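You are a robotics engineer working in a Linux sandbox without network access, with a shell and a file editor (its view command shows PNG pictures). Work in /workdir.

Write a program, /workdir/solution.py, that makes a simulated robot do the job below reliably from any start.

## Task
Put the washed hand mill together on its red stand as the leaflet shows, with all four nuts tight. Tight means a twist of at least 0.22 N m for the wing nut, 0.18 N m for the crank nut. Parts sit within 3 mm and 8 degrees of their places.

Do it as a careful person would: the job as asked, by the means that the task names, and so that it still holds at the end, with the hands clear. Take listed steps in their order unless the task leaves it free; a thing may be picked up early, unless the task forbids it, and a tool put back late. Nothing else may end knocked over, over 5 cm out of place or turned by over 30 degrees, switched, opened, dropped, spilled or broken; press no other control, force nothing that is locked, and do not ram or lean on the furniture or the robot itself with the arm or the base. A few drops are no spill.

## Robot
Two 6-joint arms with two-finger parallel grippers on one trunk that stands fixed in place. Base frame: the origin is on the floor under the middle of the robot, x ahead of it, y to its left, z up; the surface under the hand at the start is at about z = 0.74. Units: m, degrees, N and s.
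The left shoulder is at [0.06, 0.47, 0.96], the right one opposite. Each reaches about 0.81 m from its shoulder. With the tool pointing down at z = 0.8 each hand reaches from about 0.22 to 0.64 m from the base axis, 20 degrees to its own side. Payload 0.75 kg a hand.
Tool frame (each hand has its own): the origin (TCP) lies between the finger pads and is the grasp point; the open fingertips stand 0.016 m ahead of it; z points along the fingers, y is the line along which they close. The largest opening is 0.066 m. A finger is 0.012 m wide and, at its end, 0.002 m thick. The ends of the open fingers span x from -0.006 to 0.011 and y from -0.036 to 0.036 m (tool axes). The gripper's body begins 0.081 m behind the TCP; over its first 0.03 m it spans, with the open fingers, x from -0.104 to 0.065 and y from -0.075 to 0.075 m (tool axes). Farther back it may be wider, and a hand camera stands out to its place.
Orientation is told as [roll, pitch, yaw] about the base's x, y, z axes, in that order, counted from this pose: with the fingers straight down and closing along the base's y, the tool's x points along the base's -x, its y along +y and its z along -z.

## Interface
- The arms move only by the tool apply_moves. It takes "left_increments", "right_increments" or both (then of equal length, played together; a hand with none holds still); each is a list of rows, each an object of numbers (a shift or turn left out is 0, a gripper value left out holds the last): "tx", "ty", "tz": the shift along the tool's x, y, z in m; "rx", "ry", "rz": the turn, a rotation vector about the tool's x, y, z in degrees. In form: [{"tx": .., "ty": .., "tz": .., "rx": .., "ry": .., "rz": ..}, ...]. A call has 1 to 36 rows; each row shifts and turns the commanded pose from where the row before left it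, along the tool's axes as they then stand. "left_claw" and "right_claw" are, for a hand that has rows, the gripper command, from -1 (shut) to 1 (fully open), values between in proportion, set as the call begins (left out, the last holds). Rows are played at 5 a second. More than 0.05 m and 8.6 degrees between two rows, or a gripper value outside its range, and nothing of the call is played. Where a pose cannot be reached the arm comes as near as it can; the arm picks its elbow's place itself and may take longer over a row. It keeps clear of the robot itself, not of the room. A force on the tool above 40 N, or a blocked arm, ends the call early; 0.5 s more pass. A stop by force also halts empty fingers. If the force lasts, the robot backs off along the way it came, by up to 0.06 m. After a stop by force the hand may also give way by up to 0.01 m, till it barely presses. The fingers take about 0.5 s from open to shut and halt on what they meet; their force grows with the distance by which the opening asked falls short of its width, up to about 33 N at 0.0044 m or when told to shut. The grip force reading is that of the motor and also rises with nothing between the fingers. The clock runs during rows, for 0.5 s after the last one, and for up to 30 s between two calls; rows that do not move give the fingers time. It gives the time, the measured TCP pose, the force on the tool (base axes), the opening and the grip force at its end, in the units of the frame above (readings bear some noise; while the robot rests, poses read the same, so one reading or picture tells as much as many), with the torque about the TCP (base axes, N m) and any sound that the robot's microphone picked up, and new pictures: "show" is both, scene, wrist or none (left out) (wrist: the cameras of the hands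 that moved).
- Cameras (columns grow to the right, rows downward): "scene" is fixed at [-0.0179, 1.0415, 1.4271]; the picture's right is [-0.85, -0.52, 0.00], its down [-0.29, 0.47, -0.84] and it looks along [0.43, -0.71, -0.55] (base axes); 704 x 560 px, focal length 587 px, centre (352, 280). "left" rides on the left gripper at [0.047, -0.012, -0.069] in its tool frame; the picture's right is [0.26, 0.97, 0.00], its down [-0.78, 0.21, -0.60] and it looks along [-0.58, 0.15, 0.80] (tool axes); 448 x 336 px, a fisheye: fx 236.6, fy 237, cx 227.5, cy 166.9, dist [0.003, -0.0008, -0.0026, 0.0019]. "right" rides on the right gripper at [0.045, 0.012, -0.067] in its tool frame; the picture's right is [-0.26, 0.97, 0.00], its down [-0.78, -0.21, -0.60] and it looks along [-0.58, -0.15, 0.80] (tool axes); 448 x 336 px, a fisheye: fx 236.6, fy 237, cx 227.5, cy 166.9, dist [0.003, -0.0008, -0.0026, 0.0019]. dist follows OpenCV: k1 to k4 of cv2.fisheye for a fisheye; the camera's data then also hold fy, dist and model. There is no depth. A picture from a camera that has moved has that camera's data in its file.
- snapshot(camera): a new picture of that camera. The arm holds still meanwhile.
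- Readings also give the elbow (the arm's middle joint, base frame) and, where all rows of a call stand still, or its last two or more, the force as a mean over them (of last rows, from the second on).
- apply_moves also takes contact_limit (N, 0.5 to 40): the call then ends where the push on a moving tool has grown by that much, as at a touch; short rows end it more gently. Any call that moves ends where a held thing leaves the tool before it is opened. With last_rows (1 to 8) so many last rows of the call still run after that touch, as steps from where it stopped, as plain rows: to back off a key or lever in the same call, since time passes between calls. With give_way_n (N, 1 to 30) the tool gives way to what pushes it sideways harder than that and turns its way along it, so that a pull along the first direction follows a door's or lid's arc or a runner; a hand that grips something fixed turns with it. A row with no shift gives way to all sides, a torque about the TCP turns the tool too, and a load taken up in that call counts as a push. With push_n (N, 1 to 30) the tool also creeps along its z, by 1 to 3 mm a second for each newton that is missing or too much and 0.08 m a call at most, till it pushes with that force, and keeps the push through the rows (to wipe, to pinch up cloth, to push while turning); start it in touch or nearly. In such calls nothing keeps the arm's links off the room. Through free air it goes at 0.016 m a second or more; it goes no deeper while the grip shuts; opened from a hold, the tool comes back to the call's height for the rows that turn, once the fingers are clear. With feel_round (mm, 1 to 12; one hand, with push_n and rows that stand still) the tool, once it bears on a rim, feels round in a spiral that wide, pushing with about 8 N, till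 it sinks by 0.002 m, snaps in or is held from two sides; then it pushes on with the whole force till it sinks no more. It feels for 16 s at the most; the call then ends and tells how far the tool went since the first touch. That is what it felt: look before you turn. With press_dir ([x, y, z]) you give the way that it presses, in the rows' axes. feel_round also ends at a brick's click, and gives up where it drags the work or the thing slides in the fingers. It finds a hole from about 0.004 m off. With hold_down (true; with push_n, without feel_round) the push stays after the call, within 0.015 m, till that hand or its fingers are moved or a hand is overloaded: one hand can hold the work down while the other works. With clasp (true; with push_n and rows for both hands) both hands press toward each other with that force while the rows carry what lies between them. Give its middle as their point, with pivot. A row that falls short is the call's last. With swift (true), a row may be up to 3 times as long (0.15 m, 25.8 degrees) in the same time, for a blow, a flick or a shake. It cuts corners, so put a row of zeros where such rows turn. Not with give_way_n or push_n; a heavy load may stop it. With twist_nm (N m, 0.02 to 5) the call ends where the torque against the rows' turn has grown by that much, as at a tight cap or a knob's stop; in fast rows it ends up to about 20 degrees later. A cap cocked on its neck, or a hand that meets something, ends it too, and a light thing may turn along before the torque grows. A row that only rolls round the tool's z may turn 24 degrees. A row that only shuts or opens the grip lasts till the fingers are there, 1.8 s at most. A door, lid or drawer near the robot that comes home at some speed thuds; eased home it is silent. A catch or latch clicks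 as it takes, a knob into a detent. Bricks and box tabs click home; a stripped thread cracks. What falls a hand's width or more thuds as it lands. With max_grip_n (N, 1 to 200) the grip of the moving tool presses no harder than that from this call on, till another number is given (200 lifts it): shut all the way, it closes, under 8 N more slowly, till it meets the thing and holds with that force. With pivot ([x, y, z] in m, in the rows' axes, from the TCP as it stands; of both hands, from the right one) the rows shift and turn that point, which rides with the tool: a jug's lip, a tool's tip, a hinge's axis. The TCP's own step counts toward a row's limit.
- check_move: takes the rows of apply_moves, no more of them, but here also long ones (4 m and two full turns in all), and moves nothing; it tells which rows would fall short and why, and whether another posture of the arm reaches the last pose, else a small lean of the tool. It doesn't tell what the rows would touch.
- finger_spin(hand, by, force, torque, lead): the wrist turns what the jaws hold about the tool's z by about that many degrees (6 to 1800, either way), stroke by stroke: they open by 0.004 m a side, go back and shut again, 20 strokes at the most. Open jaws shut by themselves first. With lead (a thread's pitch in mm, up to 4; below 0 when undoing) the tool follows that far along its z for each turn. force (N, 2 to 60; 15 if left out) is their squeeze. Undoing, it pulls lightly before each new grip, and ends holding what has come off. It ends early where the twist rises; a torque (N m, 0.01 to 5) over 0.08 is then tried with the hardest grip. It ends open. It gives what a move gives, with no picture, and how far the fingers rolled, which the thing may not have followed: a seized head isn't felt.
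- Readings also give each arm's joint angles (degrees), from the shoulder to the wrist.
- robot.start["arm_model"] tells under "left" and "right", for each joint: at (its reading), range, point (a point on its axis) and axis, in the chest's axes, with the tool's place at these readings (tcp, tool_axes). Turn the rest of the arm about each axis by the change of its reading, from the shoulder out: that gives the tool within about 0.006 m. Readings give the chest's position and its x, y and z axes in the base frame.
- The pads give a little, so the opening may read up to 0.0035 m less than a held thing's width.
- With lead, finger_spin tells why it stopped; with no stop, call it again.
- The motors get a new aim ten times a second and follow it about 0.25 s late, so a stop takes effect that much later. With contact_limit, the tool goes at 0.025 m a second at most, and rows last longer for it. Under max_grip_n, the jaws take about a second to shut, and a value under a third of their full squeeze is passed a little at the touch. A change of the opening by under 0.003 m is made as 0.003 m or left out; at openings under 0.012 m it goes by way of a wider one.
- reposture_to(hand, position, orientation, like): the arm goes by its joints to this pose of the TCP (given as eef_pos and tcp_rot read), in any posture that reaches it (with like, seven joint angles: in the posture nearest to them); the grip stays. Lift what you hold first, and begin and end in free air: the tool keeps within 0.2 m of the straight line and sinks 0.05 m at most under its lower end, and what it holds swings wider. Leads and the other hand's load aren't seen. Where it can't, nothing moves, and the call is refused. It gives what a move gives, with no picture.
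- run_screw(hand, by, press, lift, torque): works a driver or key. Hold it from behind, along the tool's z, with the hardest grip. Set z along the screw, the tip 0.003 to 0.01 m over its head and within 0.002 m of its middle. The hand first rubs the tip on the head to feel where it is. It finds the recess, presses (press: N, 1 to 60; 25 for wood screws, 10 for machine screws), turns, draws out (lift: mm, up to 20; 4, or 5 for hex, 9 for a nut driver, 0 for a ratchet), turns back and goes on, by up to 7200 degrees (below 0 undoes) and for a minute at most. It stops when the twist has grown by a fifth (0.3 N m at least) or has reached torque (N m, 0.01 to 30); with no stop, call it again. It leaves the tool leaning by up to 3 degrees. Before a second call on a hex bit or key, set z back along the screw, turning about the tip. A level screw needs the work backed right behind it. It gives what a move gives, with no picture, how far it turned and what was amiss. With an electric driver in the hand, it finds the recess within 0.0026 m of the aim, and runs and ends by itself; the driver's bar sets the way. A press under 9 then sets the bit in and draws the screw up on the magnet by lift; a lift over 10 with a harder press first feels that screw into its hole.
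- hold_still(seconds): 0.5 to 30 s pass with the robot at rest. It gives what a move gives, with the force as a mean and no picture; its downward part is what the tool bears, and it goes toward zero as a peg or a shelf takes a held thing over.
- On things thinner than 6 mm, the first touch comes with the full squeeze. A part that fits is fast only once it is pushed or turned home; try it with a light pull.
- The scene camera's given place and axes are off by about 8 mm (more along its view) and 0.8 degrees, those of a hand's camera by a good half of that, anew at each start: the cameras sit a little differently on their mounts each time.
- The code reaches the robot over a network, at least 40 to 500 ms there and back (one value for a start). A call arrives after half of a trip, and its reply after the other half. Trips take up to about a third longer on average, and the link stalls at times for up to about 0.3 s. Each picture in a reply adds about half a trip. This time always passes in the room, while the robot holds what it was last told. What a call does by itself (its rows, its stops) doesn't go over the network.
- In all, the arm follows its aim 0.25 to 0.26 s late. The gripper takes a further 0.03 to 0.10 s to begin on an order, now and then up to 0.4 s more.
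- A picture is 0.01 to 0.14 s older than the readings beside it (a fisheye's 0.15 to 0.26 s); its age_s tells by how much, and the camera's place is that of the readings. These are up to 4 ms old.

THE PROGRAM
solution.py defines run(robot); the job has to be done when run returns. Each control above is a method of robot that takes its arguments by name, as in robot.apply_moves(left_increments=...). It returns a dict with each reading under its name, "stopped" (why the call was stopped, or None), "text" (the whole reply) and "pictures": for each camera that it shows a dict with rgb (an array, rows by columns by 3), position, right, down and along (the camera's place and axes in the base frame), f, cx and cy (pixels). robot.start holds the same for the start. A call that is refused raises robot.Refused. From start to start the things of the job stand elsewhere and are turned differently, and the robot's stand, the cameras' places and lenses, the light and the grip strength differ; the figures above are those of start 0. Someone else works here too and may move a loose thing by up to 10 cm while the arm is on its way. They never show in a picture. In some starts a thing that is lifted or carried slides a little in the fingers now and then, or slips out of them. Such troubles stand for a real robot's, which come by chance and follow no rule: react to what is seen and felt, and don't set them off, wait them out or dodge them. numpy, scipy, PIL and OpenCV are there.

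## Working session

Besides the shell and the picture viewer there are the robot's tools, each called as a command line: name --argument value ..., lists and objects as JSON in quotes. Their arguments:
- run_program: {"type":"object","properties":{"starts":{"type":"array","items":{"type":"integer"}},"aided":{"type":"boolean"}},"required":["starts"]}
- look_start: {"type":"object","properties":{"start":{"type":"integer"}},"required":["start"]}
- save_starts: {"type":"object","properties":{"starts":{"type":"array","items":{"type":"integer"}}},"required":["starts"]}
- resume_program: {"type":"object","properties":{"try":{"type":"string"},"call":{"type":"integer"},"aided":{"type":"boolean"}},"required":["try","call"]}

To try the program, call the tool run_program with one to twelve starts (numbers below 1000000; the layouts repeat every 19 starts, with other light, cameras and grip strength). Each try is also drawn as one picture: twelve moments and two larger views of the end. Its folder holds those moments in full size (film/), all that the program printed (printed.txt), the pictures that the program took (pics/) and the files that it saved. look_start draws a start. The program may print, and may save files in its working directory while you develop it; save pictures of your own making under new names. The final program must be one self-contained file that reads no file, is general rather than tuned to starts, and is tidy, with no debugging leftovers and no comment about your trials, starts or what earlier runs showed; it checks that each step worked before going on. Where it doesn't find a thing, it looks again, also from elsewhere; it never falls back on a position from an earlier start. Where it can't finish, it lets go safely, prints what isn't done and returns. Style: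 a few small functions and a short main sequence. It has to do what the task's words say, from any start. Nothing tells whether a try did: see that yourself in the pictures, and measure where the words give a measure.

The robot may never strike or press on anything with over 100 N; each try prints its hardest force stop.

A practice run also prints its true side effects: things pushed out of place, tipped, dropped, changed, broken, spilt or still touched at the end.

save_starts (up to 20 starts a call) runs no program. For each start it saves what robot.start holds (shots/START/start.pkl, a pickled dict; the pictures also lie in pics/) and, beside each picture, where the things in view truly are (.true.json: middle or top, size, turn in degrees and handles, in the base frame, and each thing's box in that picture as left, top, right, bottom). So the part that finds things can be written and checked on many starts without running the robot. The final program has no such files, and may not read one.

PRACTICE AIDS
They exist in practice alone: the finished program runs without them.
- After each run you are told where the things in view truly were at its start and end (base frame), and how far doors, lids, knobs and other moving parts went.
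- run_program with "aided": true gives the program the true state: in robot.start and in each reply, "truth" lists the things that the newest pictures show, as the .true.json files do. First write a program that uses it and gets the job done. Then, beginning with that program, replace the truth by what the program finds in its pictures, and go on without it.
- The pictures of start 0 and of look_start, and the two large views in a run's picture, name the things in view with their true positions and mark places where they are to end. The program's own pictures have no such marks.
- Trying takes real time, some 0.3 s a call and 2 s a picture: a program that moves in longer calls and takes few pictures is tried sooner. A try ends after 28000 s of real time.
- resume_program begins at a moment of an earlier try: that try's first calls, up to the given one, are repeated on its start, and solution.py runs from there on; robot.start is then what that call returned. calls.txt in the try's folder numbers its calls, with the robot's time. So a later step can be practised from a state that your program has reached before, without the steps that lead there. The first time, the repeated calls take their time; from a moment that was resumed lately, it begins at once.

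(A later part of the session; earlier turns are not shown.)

```bash
cd /workdir && wc -l src/*.py && cat src/h_plan.py
```

```text
    90 src/a_geometry.py
   191 src/b_arm.py
   175 src/c_view.py
   108 src/d_shape.py
    51 src/e_models.py
    71 src/f_fit.py
   290 src/g_find.py
   258 src/h_plan.py
   315 src/i_bench.py
   505 src/j_mill.py
  2054 total


# ---------------------------------------------------------------- planning

TRUNK = np.maximum(0.125 * (X < 0.187), ((X < 0.17) & (abs(Y) < 0.2))
                   * (0.23 + np.sqrt(np.maximum(0.17 ** 2 - X ** 2 - Y ** 2, 0)))).astype(np.float32)
BODY = Shape(box(-20, 20, 75, -100, -81), slab([(38, -74), (55, -61), (68, -79), (51, -96), (20, -96), (20, -84)], 24),
             box(-104, -20, 24, -145, -95), box(-40, 38, 40, -200, -85), step=11 * MM).skin
FINGER_TIP = SHAPES['finger'].skin[SHAPES['finger'].skin[:, 2] > -8 * MM]
FINGER_ROOT = SHAPES['finger'].skin[SHAPES['finger'].skin[:, 2] <= -8 * MM][::5]
FOREARM_SKIN = Shape(box(-24, 24, 34, -90, 24), box(-34, 34, 34, -240, -90), step=14 * MM).skin
Plan = namedtuple('Plan', 'cost arm grip hold gap goal', defaults=[np.inf] + 5 * [None])


def both(points, gap):
    """Points of one finger, on both fingers at this opening."""
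    points = points + (0, gap / 2, 0)
    return np.vstack([points, points * (1, -1, 1)])


def hand_points(*gaps):
    return np.vstack([BODY[::2], *(both(np.vstack([FINGER_ROOT[::3], FINGER_TIP[::10]]), gap) for gap in gaps)])


def spots(poses, points):
    """Where the points lie at each of many poses."""
    poses = poses.astype(np.float32)
    return points.astype(np.float32) @ poses[:, :3, :3].swapaxes(1, 2) + poses[:, None, :3, 3]


class Terrain:
    """The heights of what stands on the table, widened by several margins."""
    MARGINS = {0: 0.0, 1: 1.5 * MM, 2: 3.5 * MM, 4: 6.5 * MM, 7: 12 * MM, 11: 20 * MM}

    def __init__(self, things, keep_off):
        heights = np.max([height_map(things), keep_off, TRUNK], 0)
        heights = np.where(heights > 0, heights + TABLE, 0).astype(np.float32)
        self.layers = [(cv2.dilate(heights, disc(radius)), margin) for radius, margin in self.MARGINS.items()]

    def room(self, points):
        """For each set of points, its distance from the things, up to 25 mm."""
        over, room = np.ravel_multi_index(cells(points), CELLS), np.full(len(points), 25 * MM)
        for layer, margin in self.layers:
            room = np.minimum(room, np.maximum((points[..., 2] - layer.take(over)).min(1), margin))
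        return room

    def arm_room(self, arm, q, points):
        """The same for the forearm and for points that ride with the tool, with the table counted in."""
        rooms = []
        for some in np.array_split(q, len(q) // 200 + 1):
            tools = arm.tool(some)
            forearms = tools @ shift(z=-HAND) @ turn(-some[:, 5]) @ turn(-some[:, 4], 1)
            places = np.hstack([spots(tools, points), spots(forearms, FOREARM_SKIN)])
            rooms.append(np.minimum(self.room(places), places[..., 2].min(1) - TABLE))
        return np.concatenate(rooms)


def strain(q):
    """How awkward postures are: near a joint's limit, or stretched; infinite where they cannot be taken."""
    margin = np.minimum(q - LIMITS[0], LIMITS[1] - q) / DEG
    cost = (np.clip(1 - margin / (10, 10, 30, 25, 20, 25), 0, 1) ** 2).sum(-1) * 2 + (q[..., 5] / np.pi) ** 2 * 0.2
    return np.where(margin.min(-1) > 0.8, cost, np.inf)


def slant(tools):
    """The angle between the fingers and straight down."""
    return np.arccos(np.clip(-tools[..., 2, 2], -1, 1))


def risk(arm, start, end, terrain, points):
    """The cost of a move, for the points that ride with the tool: very high where they would strike something, high
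    where they come near it, and higher for a load that would fall far, onto other things or hardly within reach."""
    ends = spots(arm.tool(np.linspace(start, end, 5)), points[::20])
    way = np.linspace(start, end, int(norm(np.diff(ends, axis=0), axis=2).max() * 4 / (12 * MM)) + 2)
    room, places = terrain.arm_room(arm, way, points), arm.tool(way)[:, :3, 3]
    fall = ends[..., 2].min(1).mean() - TABLE + 0.1 * np.mean(terrain.layers[-1][0][cells(places)] > 0)
    fall *= 1 + np.mean(norm((places - arm.shoulder[:3, 3])[:, :2], axis=1) > 0.6)
    cost = norm(places[-1] - places[0]) * (1 + 60 * fall * bool(arm.load)) + (np.clip(1 - room / 0.02, 0, 1) ** 2).sum()
    return cost, room < 3 * MM


def ways_up(arm, q, terrain, points):
    """Postures over this one, drawn back where they would be out of reach, with the costs of getting there."""
    tool, ways = arm.tool(q), [(0.0, q)]
    back = -unit((tool[:3, 3] - arm.shoulder[:3, 3]) * (1, 1, 0))
    for rise in np.arange(0.04, min(0.34, 1.15 - tool[2, 3]), 0.04):
        above = arm.joints(np.array([shift(*(rise * UP + b * back)) @ tool for b in np.arange(0, rise + 0.01, 0.02)]))
        for way in above[arm.reachable(above)][:1]:
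            cost, tight = risk(arm, q, way, terrain, points)
            ways.append((cost + 100 * tight[tight.argmin():].sum(), way))
    return ways


def waypoints(arm, goal, terrain, points):
    """For each stage of the way to a goal: free postures at several heights, on the way and beside it."""
    way = (arm.tool(goal) - arm.tool())[:3, 3]
    aside = unit(np.cross(UP, way))
    for q in np.linspace(arm.q, goal, int(norm(way[:2]) / 0.07) + 2)[1:-1]:
        lowest = carry(arm.tool(q), points)[:, 2].min() - TABLE
        stage = arm.joints(np.array([shift(*(side * MM * aside + (height * MM - lowest) * UP)) @ arm.tool(q)
                                     for side in range(-105, 106, 35) for height in (22, 45, 75, 110, 150, 215)]))
        stage = stage[np.isfinite(strain(stage)) & (abs(stage[:, 5] - q[5]) < 1)]
        stage = stage[terrain.arm_room(arm, stage, points) > 10 * MM] if len(stage) else stage
        if len(stage):
            yield [(0.0, q) for q in stage]


def route(arm, goal, terrain, points):
    """Postures that lead to a goal clear of everything. A load is carried low, and round what stands in the way."""
    paths = [(cost, [arm.q, q]) for cost, q in ways_up(arm, arm.q, terrain, points)]
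    for stage in [*(waypoints(arm, goal, terrain, points) if arm.load else []), ways_up(arm, goal, terrain, points)]:
        longer, heads = [], arm.tool(np.array([path[-1] for _, path in paths]))[:, :3, 3]
        for extra, q in stage:
            best, bounds = (np.inf, []), norm(heads - arm.tool(q)[:3, 3], axis=1) + [cost for cost, _ in paths]
            for k in itertools.takewhile(lambda k: bounds[k] < best[0], np.argsort(bounds)):
                cost, tight = risk(arm, paths[k][1][-1], q, terrain, points)
                best = min(best, (paths[k][0] + cost + 100 * tight.sum(), paths[k][1] + [q]), key=cheapest)
            longer.append((best[0] + extra, best[1]))
        paths = longer
    cost, path = min(paths, key=cheapest)
    if cost > 100:
        raise Blocked('there is no free way for the arm')
    return [q for last, q in zip(path, [*path[1:], goal]) if abs(q - last).max() > 1e-6]


class Grip:
    """A way to pinch a part, in millimetres and degrees in its own frame: at which height, how wide it is there, how
    far the fingertips reach past that point and from which sides. A wall is pinched at a `radius` and has a `slope`;
    a blade is pinched so far `along`; a knob stands `aside`. `middle` is the point across the fingers that meets the
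    part. `tilts` bounds the hand's tilt against the part's axis; below zero the camera comes round to see the part's
    lower end. A grip in which the part may swing has a `cost`."""

    def __init__(self, z, width, past=5, sides=range(0, 360, 5), radius=0, slope=0, along=0, aside=0, middle=2.5,
                 squeeze=200, tilts=(-176, 176), cost=0):
        self.width, self.sides = width * MM, np.radians(sides)
        self.squeeze, self.tilts, self.cost = squeeze, tilts, cost
        self.origin, self.point = shift(aside * MM), shift(along * MM, radius * MM, z * MM) @ turn(-slope * DEG, 0)
        self.pinch = shift(middle * MM, 0, TIP - past * MM)
        self.release = np.clip(self.width + 6 * MM, 14 * MM, OPENING)
        self.rolls = (0, np.pi) if radius or slope or along else (0,)

    def tools(self, limit, fine):
        """The tool's poses in the part's frame, tilted up to a limit. A tilted fingertip is drawn back a little."""
        tilts = np.arange(max(self.tilts[0], -limit), min(self.tilts[1], limit) + 1, 2 if fine else 8) * DEG
        back = np.reshape([shift(z=-min(2.5 * abs(np.sin(2 * tilt)), 1.5) * MM) for tilt in tilts], (-1, 4, 4))
        sides = turn(self.sides if fine or len(self.sides) < 13 else self.sides[::3])[:, None]
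        return np.concatenate([self.origin @ sides @ self.point @ turn(np.pi + tilts, 1) @ turn(roll)
                               @ inv(self.pinch) @ back for roll in self.rolls]).reshape(-1, 4, 4)


def either_way(side, leeway):
    return [side + half + angle for half in (0, 180) for angle in np.linspace(-leeway, leeway, 5)]


FLATS, CORNERS = range(0, 360, 60), range(30, 390, 60)
GRIPS = {
    'bush': [Grip(24.5, 34)],
    'shaft': [Grip(122, 16, 8, FLATS, tilts=(-24, 16)), Grip(88, 16, 7, FLATS, tilts=(-56, -32)),
              Grip(88, 17, 7, CORNERS, tilts=(-56, -32))],
    'sweeper': [Grip(18, 32, 5, CORNERS)],
    'round plate': [Grip(13.5, 31.2)],
    'auger': [Grip(31, 34, 8, tilts=(-56, -16))],
    'guard': [Grip(36, 4, 4.5, range(135, 410, 5), 56)],
    'spacer': [Grip(18, 18, 8)],
    'eared plate': [Grip(13.5, 58)],
    'buffer': [Grip(5.5, 22, 4, squeeze=8)],
    'wing nut': [Grip(6.5, 17.5, 4.5, (0, 180), middle=0.7)],
    'hopper': [Grip(62, 3, 7, radius=51.3, slope=21.6)],
    'crank': [Grip(10.2, 26, 4, either_way(90, 15), tilts=(-32, 32))],
    'crank nut': [Grip(12.5, 31.4, middle=0.7)],
}
# These serve only to move a part about on the table.
SPARE_GRIPS = {
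    'bush': [Grip(10, 23.4), Grip(14, 28, 3, [0], slope=90)],
    'shaft': [Grip(80, 16.5, 6, range(0, 360, 30), tilts=(-144, -32))],
    'sweeper': [Grip(21, 32, 2.5), *(Grip(6, 4, 6, (30, 150, 270), along=at, tilts=(104, 256)) for at in (28, 42))],
    'round plate': [Grip(3.5, 39, 4, FLATS, 28.5, tilts=(104, 256))],
    'eared plate': [Grip(3.5, 26, 4, (90, 210, 330), 37, tilts=(104, 256))],
    'auger': [Grip(31, 34, 8), Grip(20, 34, 6), Grip(20, 40, 0, [0], slope=90)],
    'spacer': [Grip(21, 18, 3), Grip(13, 26, 2, [0], slope=90)],
    'buffer': [Grip(4.5, 9, 2, [0], slope=90, squeeze=8)],
    'wing nut': [Grip(18, 38.6, 5, (90, 270)), Grip(6, 12, 4, [0], slope=90)],
    'crank': [Grip(37, 25, 6, either_way(90, 35), aside=89.5),
              Grip(10.2, 26, 4, either_way(90, 40), tilts=(-56, 56), cost=2),
              Grip(7.5, 26, 5, either_way(0, 30), cost=3), Grip(37, 25, 6, aside=89.5, cost=4)],
    'crank nut': [Grip(14.5, 31.4, 3), Grip(9, 18, 3, [0], slope=90)],
}
LIFT, MOST_SLANT = 40 * MM, 70 * DEG


def reach_costs(arm, tools, rise):
    """How awkward it is to come straight down to these poses from so far above."""
    cost = np.maximum(strain(arm.joints(tools)), 0.8 * strain(arm.joints(shift(z=rise) @ tools)))
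    return np.where(slant(tools) < MOST_SLANT, cost + (slant(tools) / (35 * DEG)) ** 2, np.inf)


def ease(arm, points):
    """How awkward it is for an arm to pinch something at these points."""
    tools = np.array([turn(arm.bearing(points.T)) @ turn(np.pi - tilt, 1) for tilt in np.arange(0, 57, 7) * DEG])
    tools[..., :3, 3] = points
    return reach_costs(arm, tools, LIFT).min(0)


def crowding(arm, tools, gap, terrain, tip_terrain):
    """How tight it is for the hand at these poses; infinite where it would strike something."""
    tips = spots(tools, both(FINGER_TIP, gap))
    tip_room = np.where(tips[..., 2].min(1) > TABLE - 0.5 * MM, tip_terrain.room(tips), 0)
    room = terrain.arm_room(arm, arm.joints(tools), np.vstack([BODY, both(FINGER_ROOT, gap)]))
    cost = np.clip(1 - tip_room / (6 * MM), 0, 1) ** 2 + 1.5 * np.clip(1 - room / (12 * MM), 0, 1) ** 2
    return np.where((tip_room > 0.5 * MM) & (room > 1.2 * MM), cost + 4 * (room < 2.5 * MM), np.inf)


def pickups(arms, thing, grips, others, keep_off):
    """The ways to take a thing: for each arm and grip a plan of arrays, without a goal."""
    terrains = Terrain([*others, thing], keep_off), Terrain(others, keep_off)
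    for fine in (False, True):
        ways = []
        for arm, (rank, grip) in itertools.product(arms, enumerate(grips)):
            holds = grip.tools(360 if lean(thing.pose) > 30 * DEG else 56, fine)
            askew = np.arcsin(np.clip(abs((thing.pose @ holds)[:, 2, 1]), 0, 1)) * (thing.name != 'hopper')
            costs = reach_costs(arm, thing.pose @ holds, LIFT) + np.where(askew < 30 * DEG, 3 * askew ** 2, np.inf)
            holds, costs = holds[np.isfinite(costs)], costs[np.isfinite(costs)] + 0.3 * rank + grip.cost
            if len(holds):
                gaps = np.minimum(grip.width + np.array([18, 12, 7]) * MM, OPENING)
                tight = np.array([crowding(arm, thing.pose @ holds, gap, *terrains) + 0.3 * k
                                  for k, gap in enumerate(gaps)])
                ways.append(Plan(costs + tight.min(0), arm, grip, holds, gaps[tight.argmin(0)]))
        if least_cost(ways) < 2.5:
            break
    return ways


def least_cost(ways):
    return min((way.cost.min() for way in ways), default=np.inf)


def best_plan(ways, goals, goal_costs, rise, terrain):
    """The cheapest pair of a way to take a thing and a goal to let it go at."""
    best = Plan()
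    for costs, arm, grip, holds, gaps, _ in ways:
        some = np.flatnonzero(np.isfinite(costs))
        some = some[::len(some) * len(goals) // 4000000 + 1]
        slants = np.arccos(np.clip(-holds[some, :3, 2] @ goals[:, 2, :3].T, -1, 1))
        pairs = np.argwhere((slants < MOST_SLANT) & np.isfinite(goal_costs))
        rough = costs[some[pairs[:, 0]]] + goal_costs[pairs[:, 1]] + (slants[tuple(pairs.T)] / (35 * DEG)) ** 2
        pairs = pairs[np.argsort(rough)[:min((rough < best.cost).sum(), 200000)]]
        pairs[:, 0] = some[pairs[:, 0]]
        bounds = np.concatenate([reach_costs(arm, goals[goal] @ holds[hold], rise) + costs[hold] + goal_costs[goal]
                                 for hold, goal in np.array_split(pairs.T, 20, 1)])
        order = np.argsort(bounds)[:np.isfinite(bounds).sum()]
        for batch in np.array_split(order, len(order) // 150 + 1)[:100]:
            if not len(batch) or bounds[batch[0]] > best.cost:
                break
            hold, goal = pairs[batch].T
            total = bounds[batch] + crowding(arm, goals[goal] @ holds[hold], grip.release, terrain, terrain)
            k = total.argmin()
            best = min(best, Plan(total[k], arm, grip, holds[hold[k]], gaps[hold[k]], goals[goal[k]]), key=cheapest)
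    return best
```

```bash
cd /workdir && cat src/j_mill.py
```

```text
# ---------------------------------------------------------------- the steps of the leaflet

ANY_TURN, SIXTHS = range(0, 360, 15), range(0, 360, 60)
CRANK_HEADING, CRANK_DROOP = -90 * DEG, 5 * DEG


class Step:
    """A part's place. Heights are those of its underside over the stand's, in millimetres: at its seat, at the
    narrow gates on its way down, clear of everything, and how far it may be left to slide down by itself.
    A nut also has the torque that it needs."""

    def __init__(self, name, seat, gates, clear, host='stand', turns=ANY_TURN, post=None, slide=0, torque=0):
        self.name, self.host, self.turns, self.post, self.slide, self.torque = name, host, turns, post, slide, torque
        self.seat, self.gates, self.clear = seat * MM, np.array(gates) * MM, clear * MM

    def axis(self, mill, height):
        """The upright frame on the part's way down at this height."""
        stand, host = mill[0].pose, named(mill, self.host).pose
        point = carry(host, (stand[2, 3] + height - host[2, 3]) * UP)
        if self.post is not None:
            point = carry(stand @ turn(self.post * DEG), (POST * MM, 0, height))
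        return shift(*point) @ turn(heading(host if self.host == 'shaft' else stand))

    def offset(self, mill, thing):
        """How far a thing is beside the axis, and over the seat."""
        miss = thing.pose[:3, 3] - self.axis(mill, self.seat)[:3, 3]
        return norm(miss[:2]), miss[2]

    def goals(self, mill):
        """The poses in which the part may be let go, and their costs."""
        seat, slides = self.axis(mill, self.seat), np.arange(0, self.slide + 1, 4 if self.slide > 6 else 2)
        poses = [shift(z=slide * MM) @ seat @ turn(angle * DEG) for angle in self.turns for slide in slides]
        return np.array(poses), np.tile(slides, len(self.turns)) / (8 if self.name in HEAVY else 15)


POSTS = (0, 120, 240)
STEPS = [
    Step('bush', 32, [50, 43], 50, slide=6),
    Step('shaft', 34, [60], 60, 'bush', range(30, 390, 60)),
    Step('sweeper', 52.5, [186, 162], 186, 'shaft', SIXTHS, slide=32),
    Step('round plate', 76, [197, 173], 197, 'shaft', SIXTHS, slide=32),
    Step('auger', 94, [197, 173], 197, 'shaft', SIXTHS, slide=8),
    Step('guard', 44, [61], 197, turns=[0], slide=20),
    *(Step('spacer', 60, [114], 114, post=post, slide=8) for post in POSTS),
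    Step('eared plate', 86, [114], 197, turns=POSTS, slide=16),
    *(Step('buffer', 93, [114], 114, post=post, slide=4) for post in POSTS),
    *(Step('wing nut', 102, [114], 114, post=post, torque=0.22) for post in POSTS),
    Step('hopper', 93, [105], 197, 'eared plate', slide=4),
    Step('crank', 173, [197, 185], 197, 'shaft', SIXTHS),
    Step('crank nut', 186.5, [198], 197, 'shaft', torque=0.18),
]


def named(things, name):
    return next(thing for thing in things if thing.name == name)


# ---------------------------------------------------------------- bringing parts within easy reach

EASY = 3.5


def ways_to_take(bench, thing, grips):
    """The ways to take a thing with these grips, or the one in which it is held already."""
    arm = bench.holder(thing)
    if arm:
        return [Plan(np.zeros(1), arm, grip, arm.hold[None], [arm.gap]) for grip in grips if grip is arm.grip]
    return pickups(bench.arms, thing, grips, bench.others(thing), bench.keep_off)


def all_grips(name):
    return GRIPS[name] + SPARE_GRIPS.get(name, [])


def direct_plan(bench, step, thing):
    ways = ways_to_take(bench, thing, GRIPS[thing.name])
    return best_plan(ways, *step.goals(bench.mill), step.clear - step.seat + 10 * MM, bench.terrain(thing))


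def tipped(shape, rest, tilt):
    """A resting pose tipped up on the table, and how high its middle then is."""
    pose = turn(tilt, 0) @ shift(*-carry(rest, shape.centre)) @ rest
    height = -carry(pose, shape.skin)[:, 2].min()
    return shift(z=TABLE + height) @ pose, height


def stances(thing):
    """Poses over the origin in which to let go of a thing, each with the pose in which it then comes to rest:
    as it lies now, or nearer to upright, which may fall as far short as its weight will make up for."""
    step = np.pi if thing.name in ('wing nut', 'crank') else 30 * DEG
    side = np.round(np.arctan2(*thing.pose[2, :2]) / step) * step
    for rest in resting_poses(thing.shape)[thing.name == 'shaft':]:
        righting = (lean(thing.pose) - lean(rest)) / DEG
        tilts = np.radians(max(righting - 128, 0) + np.array([0, 12, 24]) if righting > 45 else [0])
        rolls = np.arange(0, 359 * DEG, step) if righting > 45 and lean(thing.pose) > 150 * DEG else [side]
        for tilt, roll in itertools.product(tilts, rolls):
            (down, _), (pose, height), (_, farther) = [tipped(thing.shape, rest @ turn(roll), angle)
                                                       for angle in (0, tilt, tilt + 12 * DEG)]
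            if (righting > -20 or thing.name == 'shaft') and (farther > height or not tilt):
                yield pose, down, tilt


def stopovers(bench, step, thing, ways):
    """Goals on free parts of the table from which a part is easy to take further: poses, rests and costs."""
    room = clearance((np.maximum(height_map(bench.things), bench.keep_off) == 0) & bench.table)
    free = np.argwhere((clearance(bench.ground) > 25 * MM)[::10, ::10]) * 10
    points = np.c_[CORNER + free * CELL, np.full(len(free), TABLE + 20 * MM)]
    seat = carry(bench.mill[0].pose, [(step.seat + 30 * MM) * UP])
    there = np.min([ease(way.arm, points) + way.cost.min() for way in ways], 0)
    onward = np.min([ease(arm, points) + np.minimum(ease(arm, seat), 9) for arm in bench.arms], 0)
    spare = room[tuple(free.T)] - thing.shape.radius
    costs = onward + 2 * np.clip(1 - spare / (60 * MM), 0, 1) ** 2
    costs += norm(points - thing.centre, axis=1) + norm(points - seat, axis=1)
    options = list(stances(thing))
    some = np.argsort(there + costs + np.maximum(8 - spare / MM, 0))[:30:1 if len(options) < 10 else 4]
    places = np.concatenate([shift(*points[k, :2]) @ turn(np.arange(0, 360, 30) * DEG) for k in some])
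    halfway = places @ shift(z=TABLE + 10 * MM) @ turn(45 * DEG, 0) @ turn(np.pi, 1)
    righting = np.min([reach_costs(arm, halfway @ turn(roll * DEG), LIFT)
                       for arm in bench.arms for roll in (90, -90)], 0)
    costs = [np.repeat(costs[some], 12) + min(tilt / (17 * DEG), 1 + tilt) ** 2
             + (1 + 1.5 * lean(rest) ** 2 + righting if lean(rest) > 30 * DEG else 0) for _, rest, tilt in options]
    goals, rests = [np.concatenate([places @ option[k] for option in options]) for k in (0, 1)]
    skin = thing.shape.skin[::len(thing.shape.skin) // 150]
    return goals, rests, np.where(room[cells(spots(rests, skin))].min(1) > 8 * MM, np.concatenate(costs), np.inf)


def ferry_plan(bench, step, thing, look_ahead=True):
    """The best move to a stopover, with the cost of the way on from there counted in, and the rest there."""
    ways, terrain = ways_to_take(bench, thing, all_grips(thing.name)), bench.terrain(thing)
    best, pose = (Plan(), None), thing.pose
    if least_cost(ways) == np.inf:
        return best
    goals, rests, costs = stopovers(bench, step, thing, ways)
    for _ in range(4):
        plan = best_plan(ways, goals, costs, LIFT, terrain)
        if plan.cost >= best[0].cost:
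            break
        thing.pose = rest = rests[norm(goals - plan.goal, axis=(1, 2)).argmin()]
        onward = min(direct_plan(bench, step, thing).cost, 20) if look_ahead and lean(rest) < 30 * DEG else 0
        thing.pose = pose
        if plan.cost + onward < best[0].cost:
            best = plan._replace(cost=plan.cost + onward), rest
        if onward < 2:
            break
        nearby = np.exp(-norm(goals[:, :3, 3] - plan.goal[:3, 3], axis=1) / 0.05)
        costs = costs + 2 * nearby * (1 + goals[:, :3, 0] @ plan.goal[:3, 0])
    return best


def ferry(bench, thing, plan, rest):
    bench.take(thing, plan)
    bench.set_down(plan.arm, plan.goal, rest)


def move_aside(bench, thing):
    """Takes a loose part to a free place on the table, and tells whether there was a way to."""
    bench.locate(thing)
    plan, rest = ferry_plan(bench, named(STEPS, thing.name), thing, look_ahead=False)
    if np.isfinite(plan.cost):
        ferry(bench, thing, plan, rest)
    return np.isfinite(plan.cost)


def make_room(bench, thing):
    """Moves aside the nearest of the loose parts that keep the fingers from a thing, and tells whether it did."""
    loose = [other for other in bench.near(thing) if other not in bench.mill and other.name not in ('block', 'shaft')]
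    ways = pickups(bench.arms, thing, all_grips(thing.name), bench.others(thing, *loose), bench.keep_off)
    loose.sort(key=lambda other: norm((other.skin - thing.centre)[:, :2], axis=1).min())
    return not bench.holder(thing) and least_cost(ways) < np.inf and any(move_aside(bench, other) for other in loose)


def make_ready(bench, step, thing):
    """Moves a part about on the table, if need be, until it can be taken to its place; returns that plan.
    A part that is still held after a trouble is taken afresh, except for the shaft, which does not stand alone."""
    bench.empty_hands(thing)
    for _ in range(5):
        bench.locate(thing)
        plan = direct_plan(bench, step, thing)
        cost = plan.cost + 50 * bool(bench.holder(thing) and thing.name != 'shaft')
        detour, rest = ferry_plan(bench, step, thing) if cost > EASY else (Plan(), None)
        if cost < detour.cost + 1:
            return plan
        if np.isfinite(detour.cost):
            ferry(bench, thing, detour, rest)
        elif not make_room(bench, thing):
            break
    raise Trouble(f'the {thing.name} cannot be taken as it lies')


def hemmed_in_later(bench, steps):
    """The parts that are much easier to take now than once the mill has grown."""
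    mill, fixed = list(bench.mill), [thing for thing in bench.things if thing.name == 'block']
    for step, after in zip(steps, steps[1:] + [None]):
        if not after or after.name != step.name:
            for thing in [thing for thing in bench.others(*bench.mill) if thing.name == step.name != 'shaft']:
                later = least_cost(pickups(bench.arms, thing, all_grips(step.name), mill + fixed, bench.keep_off))
                if later > EASY and least_cost(ways_to_take(bench, thing, all_grips(step.name))) < later - 1:
                    yield thing
        mill.append(Thing(step.name, step.goals(mill)[0][0]))


def fetch_ahead(bench, steps):
    """Brings out the parts that the growing mill would hem in."""
    for thing in hemmed_in_later(bench, steps):
        for _ in range(3):
            with bench.attempt():
                move_aside(bench, thing)
                break
        bench.empty_hands()


# ---------------------------------------------------------------- putting parts on

PECKS = [(r * np.cos(2.4 * k), r * np.sin(2.4 * k)) for k, r in enumerate(np.r_[0, 0, 0.4:3.4:22j] * MM)]
SWAYS = [shift(*offset) for offset in [(0, 0), *PECKS[-5:]]]
PLAY = {'wing nut': range(0, 180, 20), 'sweeper': (0, -7, 7), 'crank': (0, -6, 6, -12, 12, -18, 18)}


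def look_down(bench, arm, step, height, lodging):
    """Corrects from one picture the poses of the load, of the mill, and of the part that is to take the load,
    which was last known at `lodging` on the stand."""
    view, host = bench.see_load(arm), named(bench.mill, step.host)
    host.pose = bench.mill[0].pose @ lodging
    bench.see_mill([view], step.axis(bench.mill, height)[:3, 3], [arm.load])
    if step.host != 'stand':
        move, _ = fit([host], [view], host.pose, spread(0.4, 0.4, 0.01, 0.01, 0.01, 1), bench.others(host), 4)
        host.pose = move @ host.pose


def enter(bench, arm, step, gate, angle):
    """Dips the load at a gate, each time after a fresh look and later a little to one side, until it sinks in."""
    def lower(depth, offset=(0, 0)):
        pose = shift(*offset) @ step.axis(bench.mill, gate - depth) @ turn(angle)
        arm.glide(pose @ arm.hold, 2.5 * MM, free=depth < 0)
        return step.axis(bench.mill, gate)[2, 3] - (arm.tool() @ inv(arm.hold))[2, 3]

    enough, rim = 2.2 * MM if step.torque else 3.5 * MM, np.inf
    lodging = inv(bench.mill[0].pose) @ named(bench.mill, step.host).pose
    for offset in PECKS:
        if lower(-5 * MM) < -15 * MM:
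            raise Trouble(f'the {step.name} meets something over its place')
        look_down(bench, arm, step, gate, lodging)
        lower(-2.5 * MM, offset)
        depth = lower(4.5 * MM, offset)
        if depth > min(enough, rim + 2.8 * MM) or depth > 1.2 * MM and lower(7 * MM) > enough:
            return
        rim = min(rim, depth) if step.torque else rim
    raise Trouble(f'the {step.name} does not go into its place')


def turning_range(bench, arm, step, angle):
    """The angles about its stud through which the hand can turn a held nut, in the order that tightens it."""
    angles = angle + np.arange(360, -361, -5) * DEG
    high, low = [arm.joints(step.axis(bench.mill, step.clear + rise) @ turn(angles) @ arm.hold)
                 for rise in (15 * MM, -7 * MM)]
    good = (strain(high) < 3) & (abs(high[:, 5]) < 158 * DEG)
    good &= bench.terrain(arm.load).arm_room(arm, np.nan_to_num(low), BODY) > 4 * MM
    good[len(angles) // 2] = True
    bad = np.flatnonzero(np.r_[True, ~good[1:]])
    return angles[bad[bad < len(angles) // 2].max() + 1:bad[bad > len(angles) // 2].min()]


def fence_knob(bench, step, height):
    """Sets how high the hands keep over the knob's whole circle, for the crank goes round with its nut."""
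    x, y = bench.mill[0].pose[:2, 3]
    if step.name == 'crank nut':
        bench.keep_off[abs(np.hypot(X - x, Y - y) - 89.5 * MM) < 14 * MM] = height


def put_on(bench, step, thing):
    """Takes a part to its place and lets it go there; a nut gets its first turn."""
    fence_knob(bench, step, 0)
    plan = make_ready(bench, step, thing)
    arm, mill = plan.arm, bench.mill
    angle, release = heading(plan.goal) - heading(step.axis(mill, 0)), plan.goal[2, 3] - mill[0].pose[2, 3]
    bench.take(thing, plan)
    fence_knob(bench, step, 234 * MM)
    angles = turning_range(bench, arm, step, angle) if step.torque else np.array([angle])
    entry = step.axis(mill, step.clear) @ turn(angles[0]) @ arm.hold
    bench.travel(arm, bench.above(arm, entry, 12 * MM, riding_points(arm)))
    for gate in step.gates:
        enter(bench, arm, step, gate, angles[0])
    if step.torque:
        with suppress(Trouble):
            arm.follow(arm.joints(step.axis(mill, step.clear - 7 * MM) @ turn(angles) @ arm.hold), free=False)
        angle = heading(arm.tool() @ inv(arm.hold)) - heading(step.axis(mill, 0))
        bench.let_go(arm, step.axis(mill, step.clear - 4.5 * MM) @ turn(angle), 25 * MM)
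    else:
        with suppress(Trouble):
            arm.glide(step.axis(mill, release) @ turn(angle) @ arm.hold, free=False)
        bench.let_go(arm, step.axis(mill, step.seat) @ turn(angle), max(step.clear - release, 20 * MM) + 10 * MM)


def height_over_seat(bench, step, thing):
    """Looks how far a part is from being down in its place; infinite where it is not on its way there."""
    if bench.holder(thing) or step.offset(bench.mill, thing)[0] > 5 * MM:
        return np.inf
    seat = step.axis(bench.mill, step.seat)
    thing.pose = seat @ turn(heading(thing.pose) - heading(seat)) @ turn(CRANK_DROOP * (thing.name == 'crank'), 1)
    views, others = bench.close_up(thing.name, thing.centre), bench.near(thing)
    thing.pose = bench.see_mill(views, thing.centre, [thing], 1) @ thing.pose
    tilt = 2 if thing.name == 'crank' else 0.3
    turns, leeway = turn(np.radians(PLAY.get(thing.name, [0]))), spread(1, 1, 1, tilt, tilt, 2)
    stuck, rises = Thing(thing.name, thing.pose), np.arange(4 * MM, step.clear - step.seat + 4 * MM, 4 * MM)
    support = best_fit(thing, views, others, np.concatenate([sway @ turns for sway in SWAYS]), leeway, 0.55)
    if support < 0.55:
        higher = best_fit(stuck, views, others, np.concatenate([shift(z=rise) @ turns for rise in rises]), leeway)
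        if higher > support + 0.05:
            thing.pose, support = stuck.pose, higher
    if thing.name == 'shaft':
        best_turn(thing, views, others, range(0, 60, 12), spread(0.3, 0.3, 0.1, 0.1, 0.1, 4))
    return step.offset(bench.mill, thing)[1] if support > 0.35 else np.inf


# ---------------------------------------------------------------- nuts

PITCH, SPIN_GAP, FORK_GAP, STROKE = 1.3 * MM, 48 * MM, 21 * MM, 162 * DEG
WRENCH_GRIPS = {'wing nut': Grip(13, 16.8, 6.5), 'crank nut': Grip(12.5, 31.4)}


def wrench_pose(nut, slope):
    """The tool's pose on a nut, with the fingers along an axis of the given slope."""
    grip = WRENCH_GRIPS[nut.name]
    return (shift(*(nut.pose @ grip.point)[:3, 3]) @ slope @ turn(heading(nut.pose)) @ turn(np.pi, 1)
            @ shift(z=-grip.pinch[2, 3]))


def wrench_posture(bench, step, nut):
    """The arm, and the least slope, with which the hand can roll all round a nut on its stud."""
    terrain = Terrain([thing for thing in bench.others(nut) if thing.name != 'buffer'], bench.keep_off)
    slopes = [(turn(side) @ turn(tilt, 1) @ turn(-side), tilt) for tilt in np.arange(0, 27) * DEG
              for side in np.arange(0, 360 if tilt else 1, 8) * DEG]
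    best, seated = (np.inf,), Thing(nut.name, step.axis(bench.mill, step.seat))
    for arm, (slope, tilt) in itertools.product(bench.arms, slopes):
        tool = wrench_pose(seated, slope)
        cost = strain(arm.joints(shift(z=14 * MM) @ tool) * (1 - ROLL)) + tilt / (6 * DEG)
        if cost < best[0]:
            sweep = arm.joints(tool) * (1 - ROLL) + np.arange(-165, 166, 10)[:, None] * DEG * ROLL
            room = terrain.arm_room(arm, sweep, np.vstack([BODY, both(FINGER_ROOT, SPIN_GAP)])).min()
            best = min(best, (cost + 4 * max(1 - room / (4 * MM), 0) + 100 * (room < 1 * MM), arm, slope), key=cheapest)
    if best[0] > 100:
        raise Trouble(f'there is no room to turn the {nut.name}')
    return best[1:]


def wrench_joints(arm, nut, slope, start):
    """The posture on a nut with the last joint at `start`, or for a wing nut at the next angle that suits its wings."""
    q = arm.joints(wrench_pose(nut, slope))
    q[5] = start + ((q[5] - start) % np.pi if nut.name == 'wing nut' else 0)
    return q


def approach_nut(bench, arm, nut, slope, start):
    pose = arm.tool(wrench_joints(arm, nut, slope, start))
    bench.travel(arm, bench.above(arm, pose, 25 * MM, hand_points(SPIN_GAP)), SPIN_GAP)
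    arm.glide(shift(z=3 * MM) @ pose)


def meet_nut(bench, arm, step, nut, slope, start):
    """Rolls the open hand back, looks how far the nut has come, and closes in on it."""
    q, winged = wrench_joints(arm, nut, slope, start), nut.name == 'wing nut'
    arm.open(SPIN_GAP)
    arm.roll(q[5] - arm.q[5], rest=3, show='wrist')
    views, others = [View(arm)], bench.near(nut)
    nut.pose = bench.see_mill(views, nut.centre, [nut]) @ nut.pose
    if winged:
        nut.pose = shift(*step.axis(bench.mill, step.seat)[:2, 3], nut.pose[2, 3]) @ turn(heading(nut.pose))
        best_turn(nut, views, others, range(0, 180, 15), spread(0.003, 0.003, 1, 0.01, 0.01, 8))
    else:
        best_fit(nut, views, others, SWAYS, spread(0.7, 0.7, 1.5, 0.01, 0.01, 0.01), 0.48)
    near = (1.8 if winged else 1.2) * MM
    arm.settle(arm.tool(wrench_joints(arm, nut, slope, max(q[5] - np.pi / 2 * winged, -STROKE))), near, near)
    if winged:
        arm.open(FORK_GAP)
    elif not arm.shut(WRENCH_GRIPS[nut.name]):
        raise Trouble(f'the fingers have missed the {nut.name}')


def screwed(nut, angle):
    return nut.pose @ shift(z=-PITCH * angle / (2 * np.pi)) @ turn(-angle)


def feel_tight(arm, end, torque):
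    """Rolls on in small steps, up to an angle of the last joint, and tells whether the nut resists enough."""
    twists, tight = [0.0] * 3, False
    try:
        while not tight and arm.q[5] < end - 3 * DEG and len(twists) < 30:
            arm.roll(min(end - arm.q[5], np.clip(torque + 0.25 - twists[-1], 0.15, 0.4) * 28 * DEG))
            twists.append(arm.twist())
            tight = twists[-1] > torque + 0.18 or min(twists[-3:]) > torque + 0.06
        arm.roll(arm.q[5] - arm.order[5])
    except Trouble:
        return tight or not arm.reply['stopped']
    return tight


def tighten_wing_nut(bench, arm, step, nut, slope):
    """Turns the wings with the fingers as a loose fork, slowly near the seat, until they resist."""
    for _ in range(25):
        meet_nut(bench, arm, step, nut, slope, -STROKE)
        start, pace = arm.q[5], 7 if step.offset(bench.mill, nut)[1] < 2.5 * MM else 16
        with suppress(Trouble):
            arm.roll(STROKE - start, pace=pace * DEG, twist_nm=0.15)
        tight = arm.reply['stopped'] and feel_tight(arm, STROKE, step.torque)
        nut.pose = screwed(nut, max(arm.q[5] - start - 35 * DEG, 0))
        with suppress(Trouble):
            arm.roll(-25 * DEG, claw=claw(SPIN_GAP))
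        if tight:
            return True
    return False


def tighten_crank_nut(bench, arm, step, nut, slope):
    """Runs the nut down in long strokes, and tightens it in careful ones. The shaft would turn along, so the hand
    brakes it by leaning it against its bush: gently in the long strokes, firmly in the careful ones, which are so
    short that the push stays on the flat of a finger."""
    inward, limit, firm = -unit((nut.centre - arm.shoulder[:3, 3]) * (1, 1, 0)), np.inf, 9
    for _ in range(30):
        careful = min(step.offset(bench.mill, nut)[1], limit) < 1.2 * MM
        meet_nut(bench, arm, step, nut, slope, -125 * DEG if careful else -STROKE)
        start, height = arm.q[5], min(step.offset(bench.mill, nut)[1], limit)
        if careful:
            firm = min(firm + 0.7, 15)
            with arm.pressing(firm * inward - 2 * UP):
                if feel_tight(arm, start + 70 * DEG, step.torque):
                    return True
        else:
            angle, limit = np.clip((height - 0.8 * MM) / PITCH * 2 * np.pi, 20 * DEG, STROKE - start), 0
            with suppress(Trouble), arm.pressing(4.5 * inward - 3 * UP):
                arm.roll(angle, pace=14 * DEG, twist_nm=0.2)
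                limit = height - 0.5 * PITCH * angle / (2 * np.pi)
        nut.pose = screwed(nut, arm.q[5] - start)
    return False


def tighten(bench, step, nut):
    """Screws a nut down, and tells whether it has become tight."""
    arm, slope = wrench_posture(bench, step, nut)
    approach_nut(bench, arm, nut, slope, -STROKE)
    tight = (tighten_wing_nut if nut.name == 'wing nut' else tighten_crank_nut)(bench, arm, step, nut, slope)
    arm.open(SPIN_GAP)
    bench.withdraw(arm, 30 * MM)
    return tight


def point_crank(bench, step):
    """Turns the shaft by its tight nut: first to settle it in the middle, then until the crank points as shown."""
    crank, nut, angle = named(bench.mill, 'crank'), named(bench.mill, 'crank nut'), 300 * DEG
    bench.mill.remove(nut)
    arm, slope = wrench_posture(bench, step, nut)
    for _ in range(4):
        approach_nut(bench, arm, nut, slope, -angle / 2)
        meet_nut(bench, arm, step, nut, slope, -angle / 2)
        centring = shift(*(bench.mill[0].pose - nut.pose)[:2, 3])
        arm.glide(centring @ arm.tool(), free=False)
        arm.roll(angle, pace=14 * DEG, twist_nm=0.2)
        nut.pose = centring @ nut.pose
        arm.open(SPIN_GAP)
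        bench.withdraw(arm, 30 * MM)
        crank.pose = step.axis(bench.mill, crank.pose[2, 3] - bench.mill[0].pose[2, 3])
        best_turn(crank, bench.peek(nut.centre, 0.06, 2), bench.near(crank), range(0, 360, 4))
        angle = wrap(heading(crank.pose) - heading(bench.mill[0].pose) - CRANK_HEADING)
        if abs(angle) < 4 * DEG:
            return
    raise Trouble('the crank does not point as the leaflet shows')


# ---------------------------------------------------------------- the job

def install(bench, step):
    """Gets one part into its place, starting over where something goes wrong."""
    thing, tight = bench.loose(step.name), not step.torque
    for _ in range(9):
        with bench.attempt():
            height = height_over_seat(bench, step, thing)
            if tight and height < 3.5 * MM:
                return bench.mill.append(thing)
            if step.torque and height < step.clear - step.seat:
                tight = tighten(bench, step, thing)
            else:
                put_on(bench, step, thing)
    raise Trouble(f'the {step.name} could not be put in its place')


def run(robot):
    bench, steps = Bench(robot), list(STEPS)
    try:
        bench.park()
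        bench.explore()
        while steps:
            if steps[0].name in ('bush', 'sweeper'):
                fetch_ahead(bench, steps)
            install(bench, steps[0])
            steps.pop(0)
        point_crank(bench, STEPS[-1])
        print('The mill is put together and its four nuts are tight.')
    except Exception as trouble:
        print(f'Stopped, as {trouble}. Not in place:', ', '.join(step.name for step in steps) or 'nothing')
    with suppress(Trouble, robot.Refused):
        bench.recover()
        bench.empty_hands()
    with suppress(Trouble, robot.Refused):
        bench.park()
```

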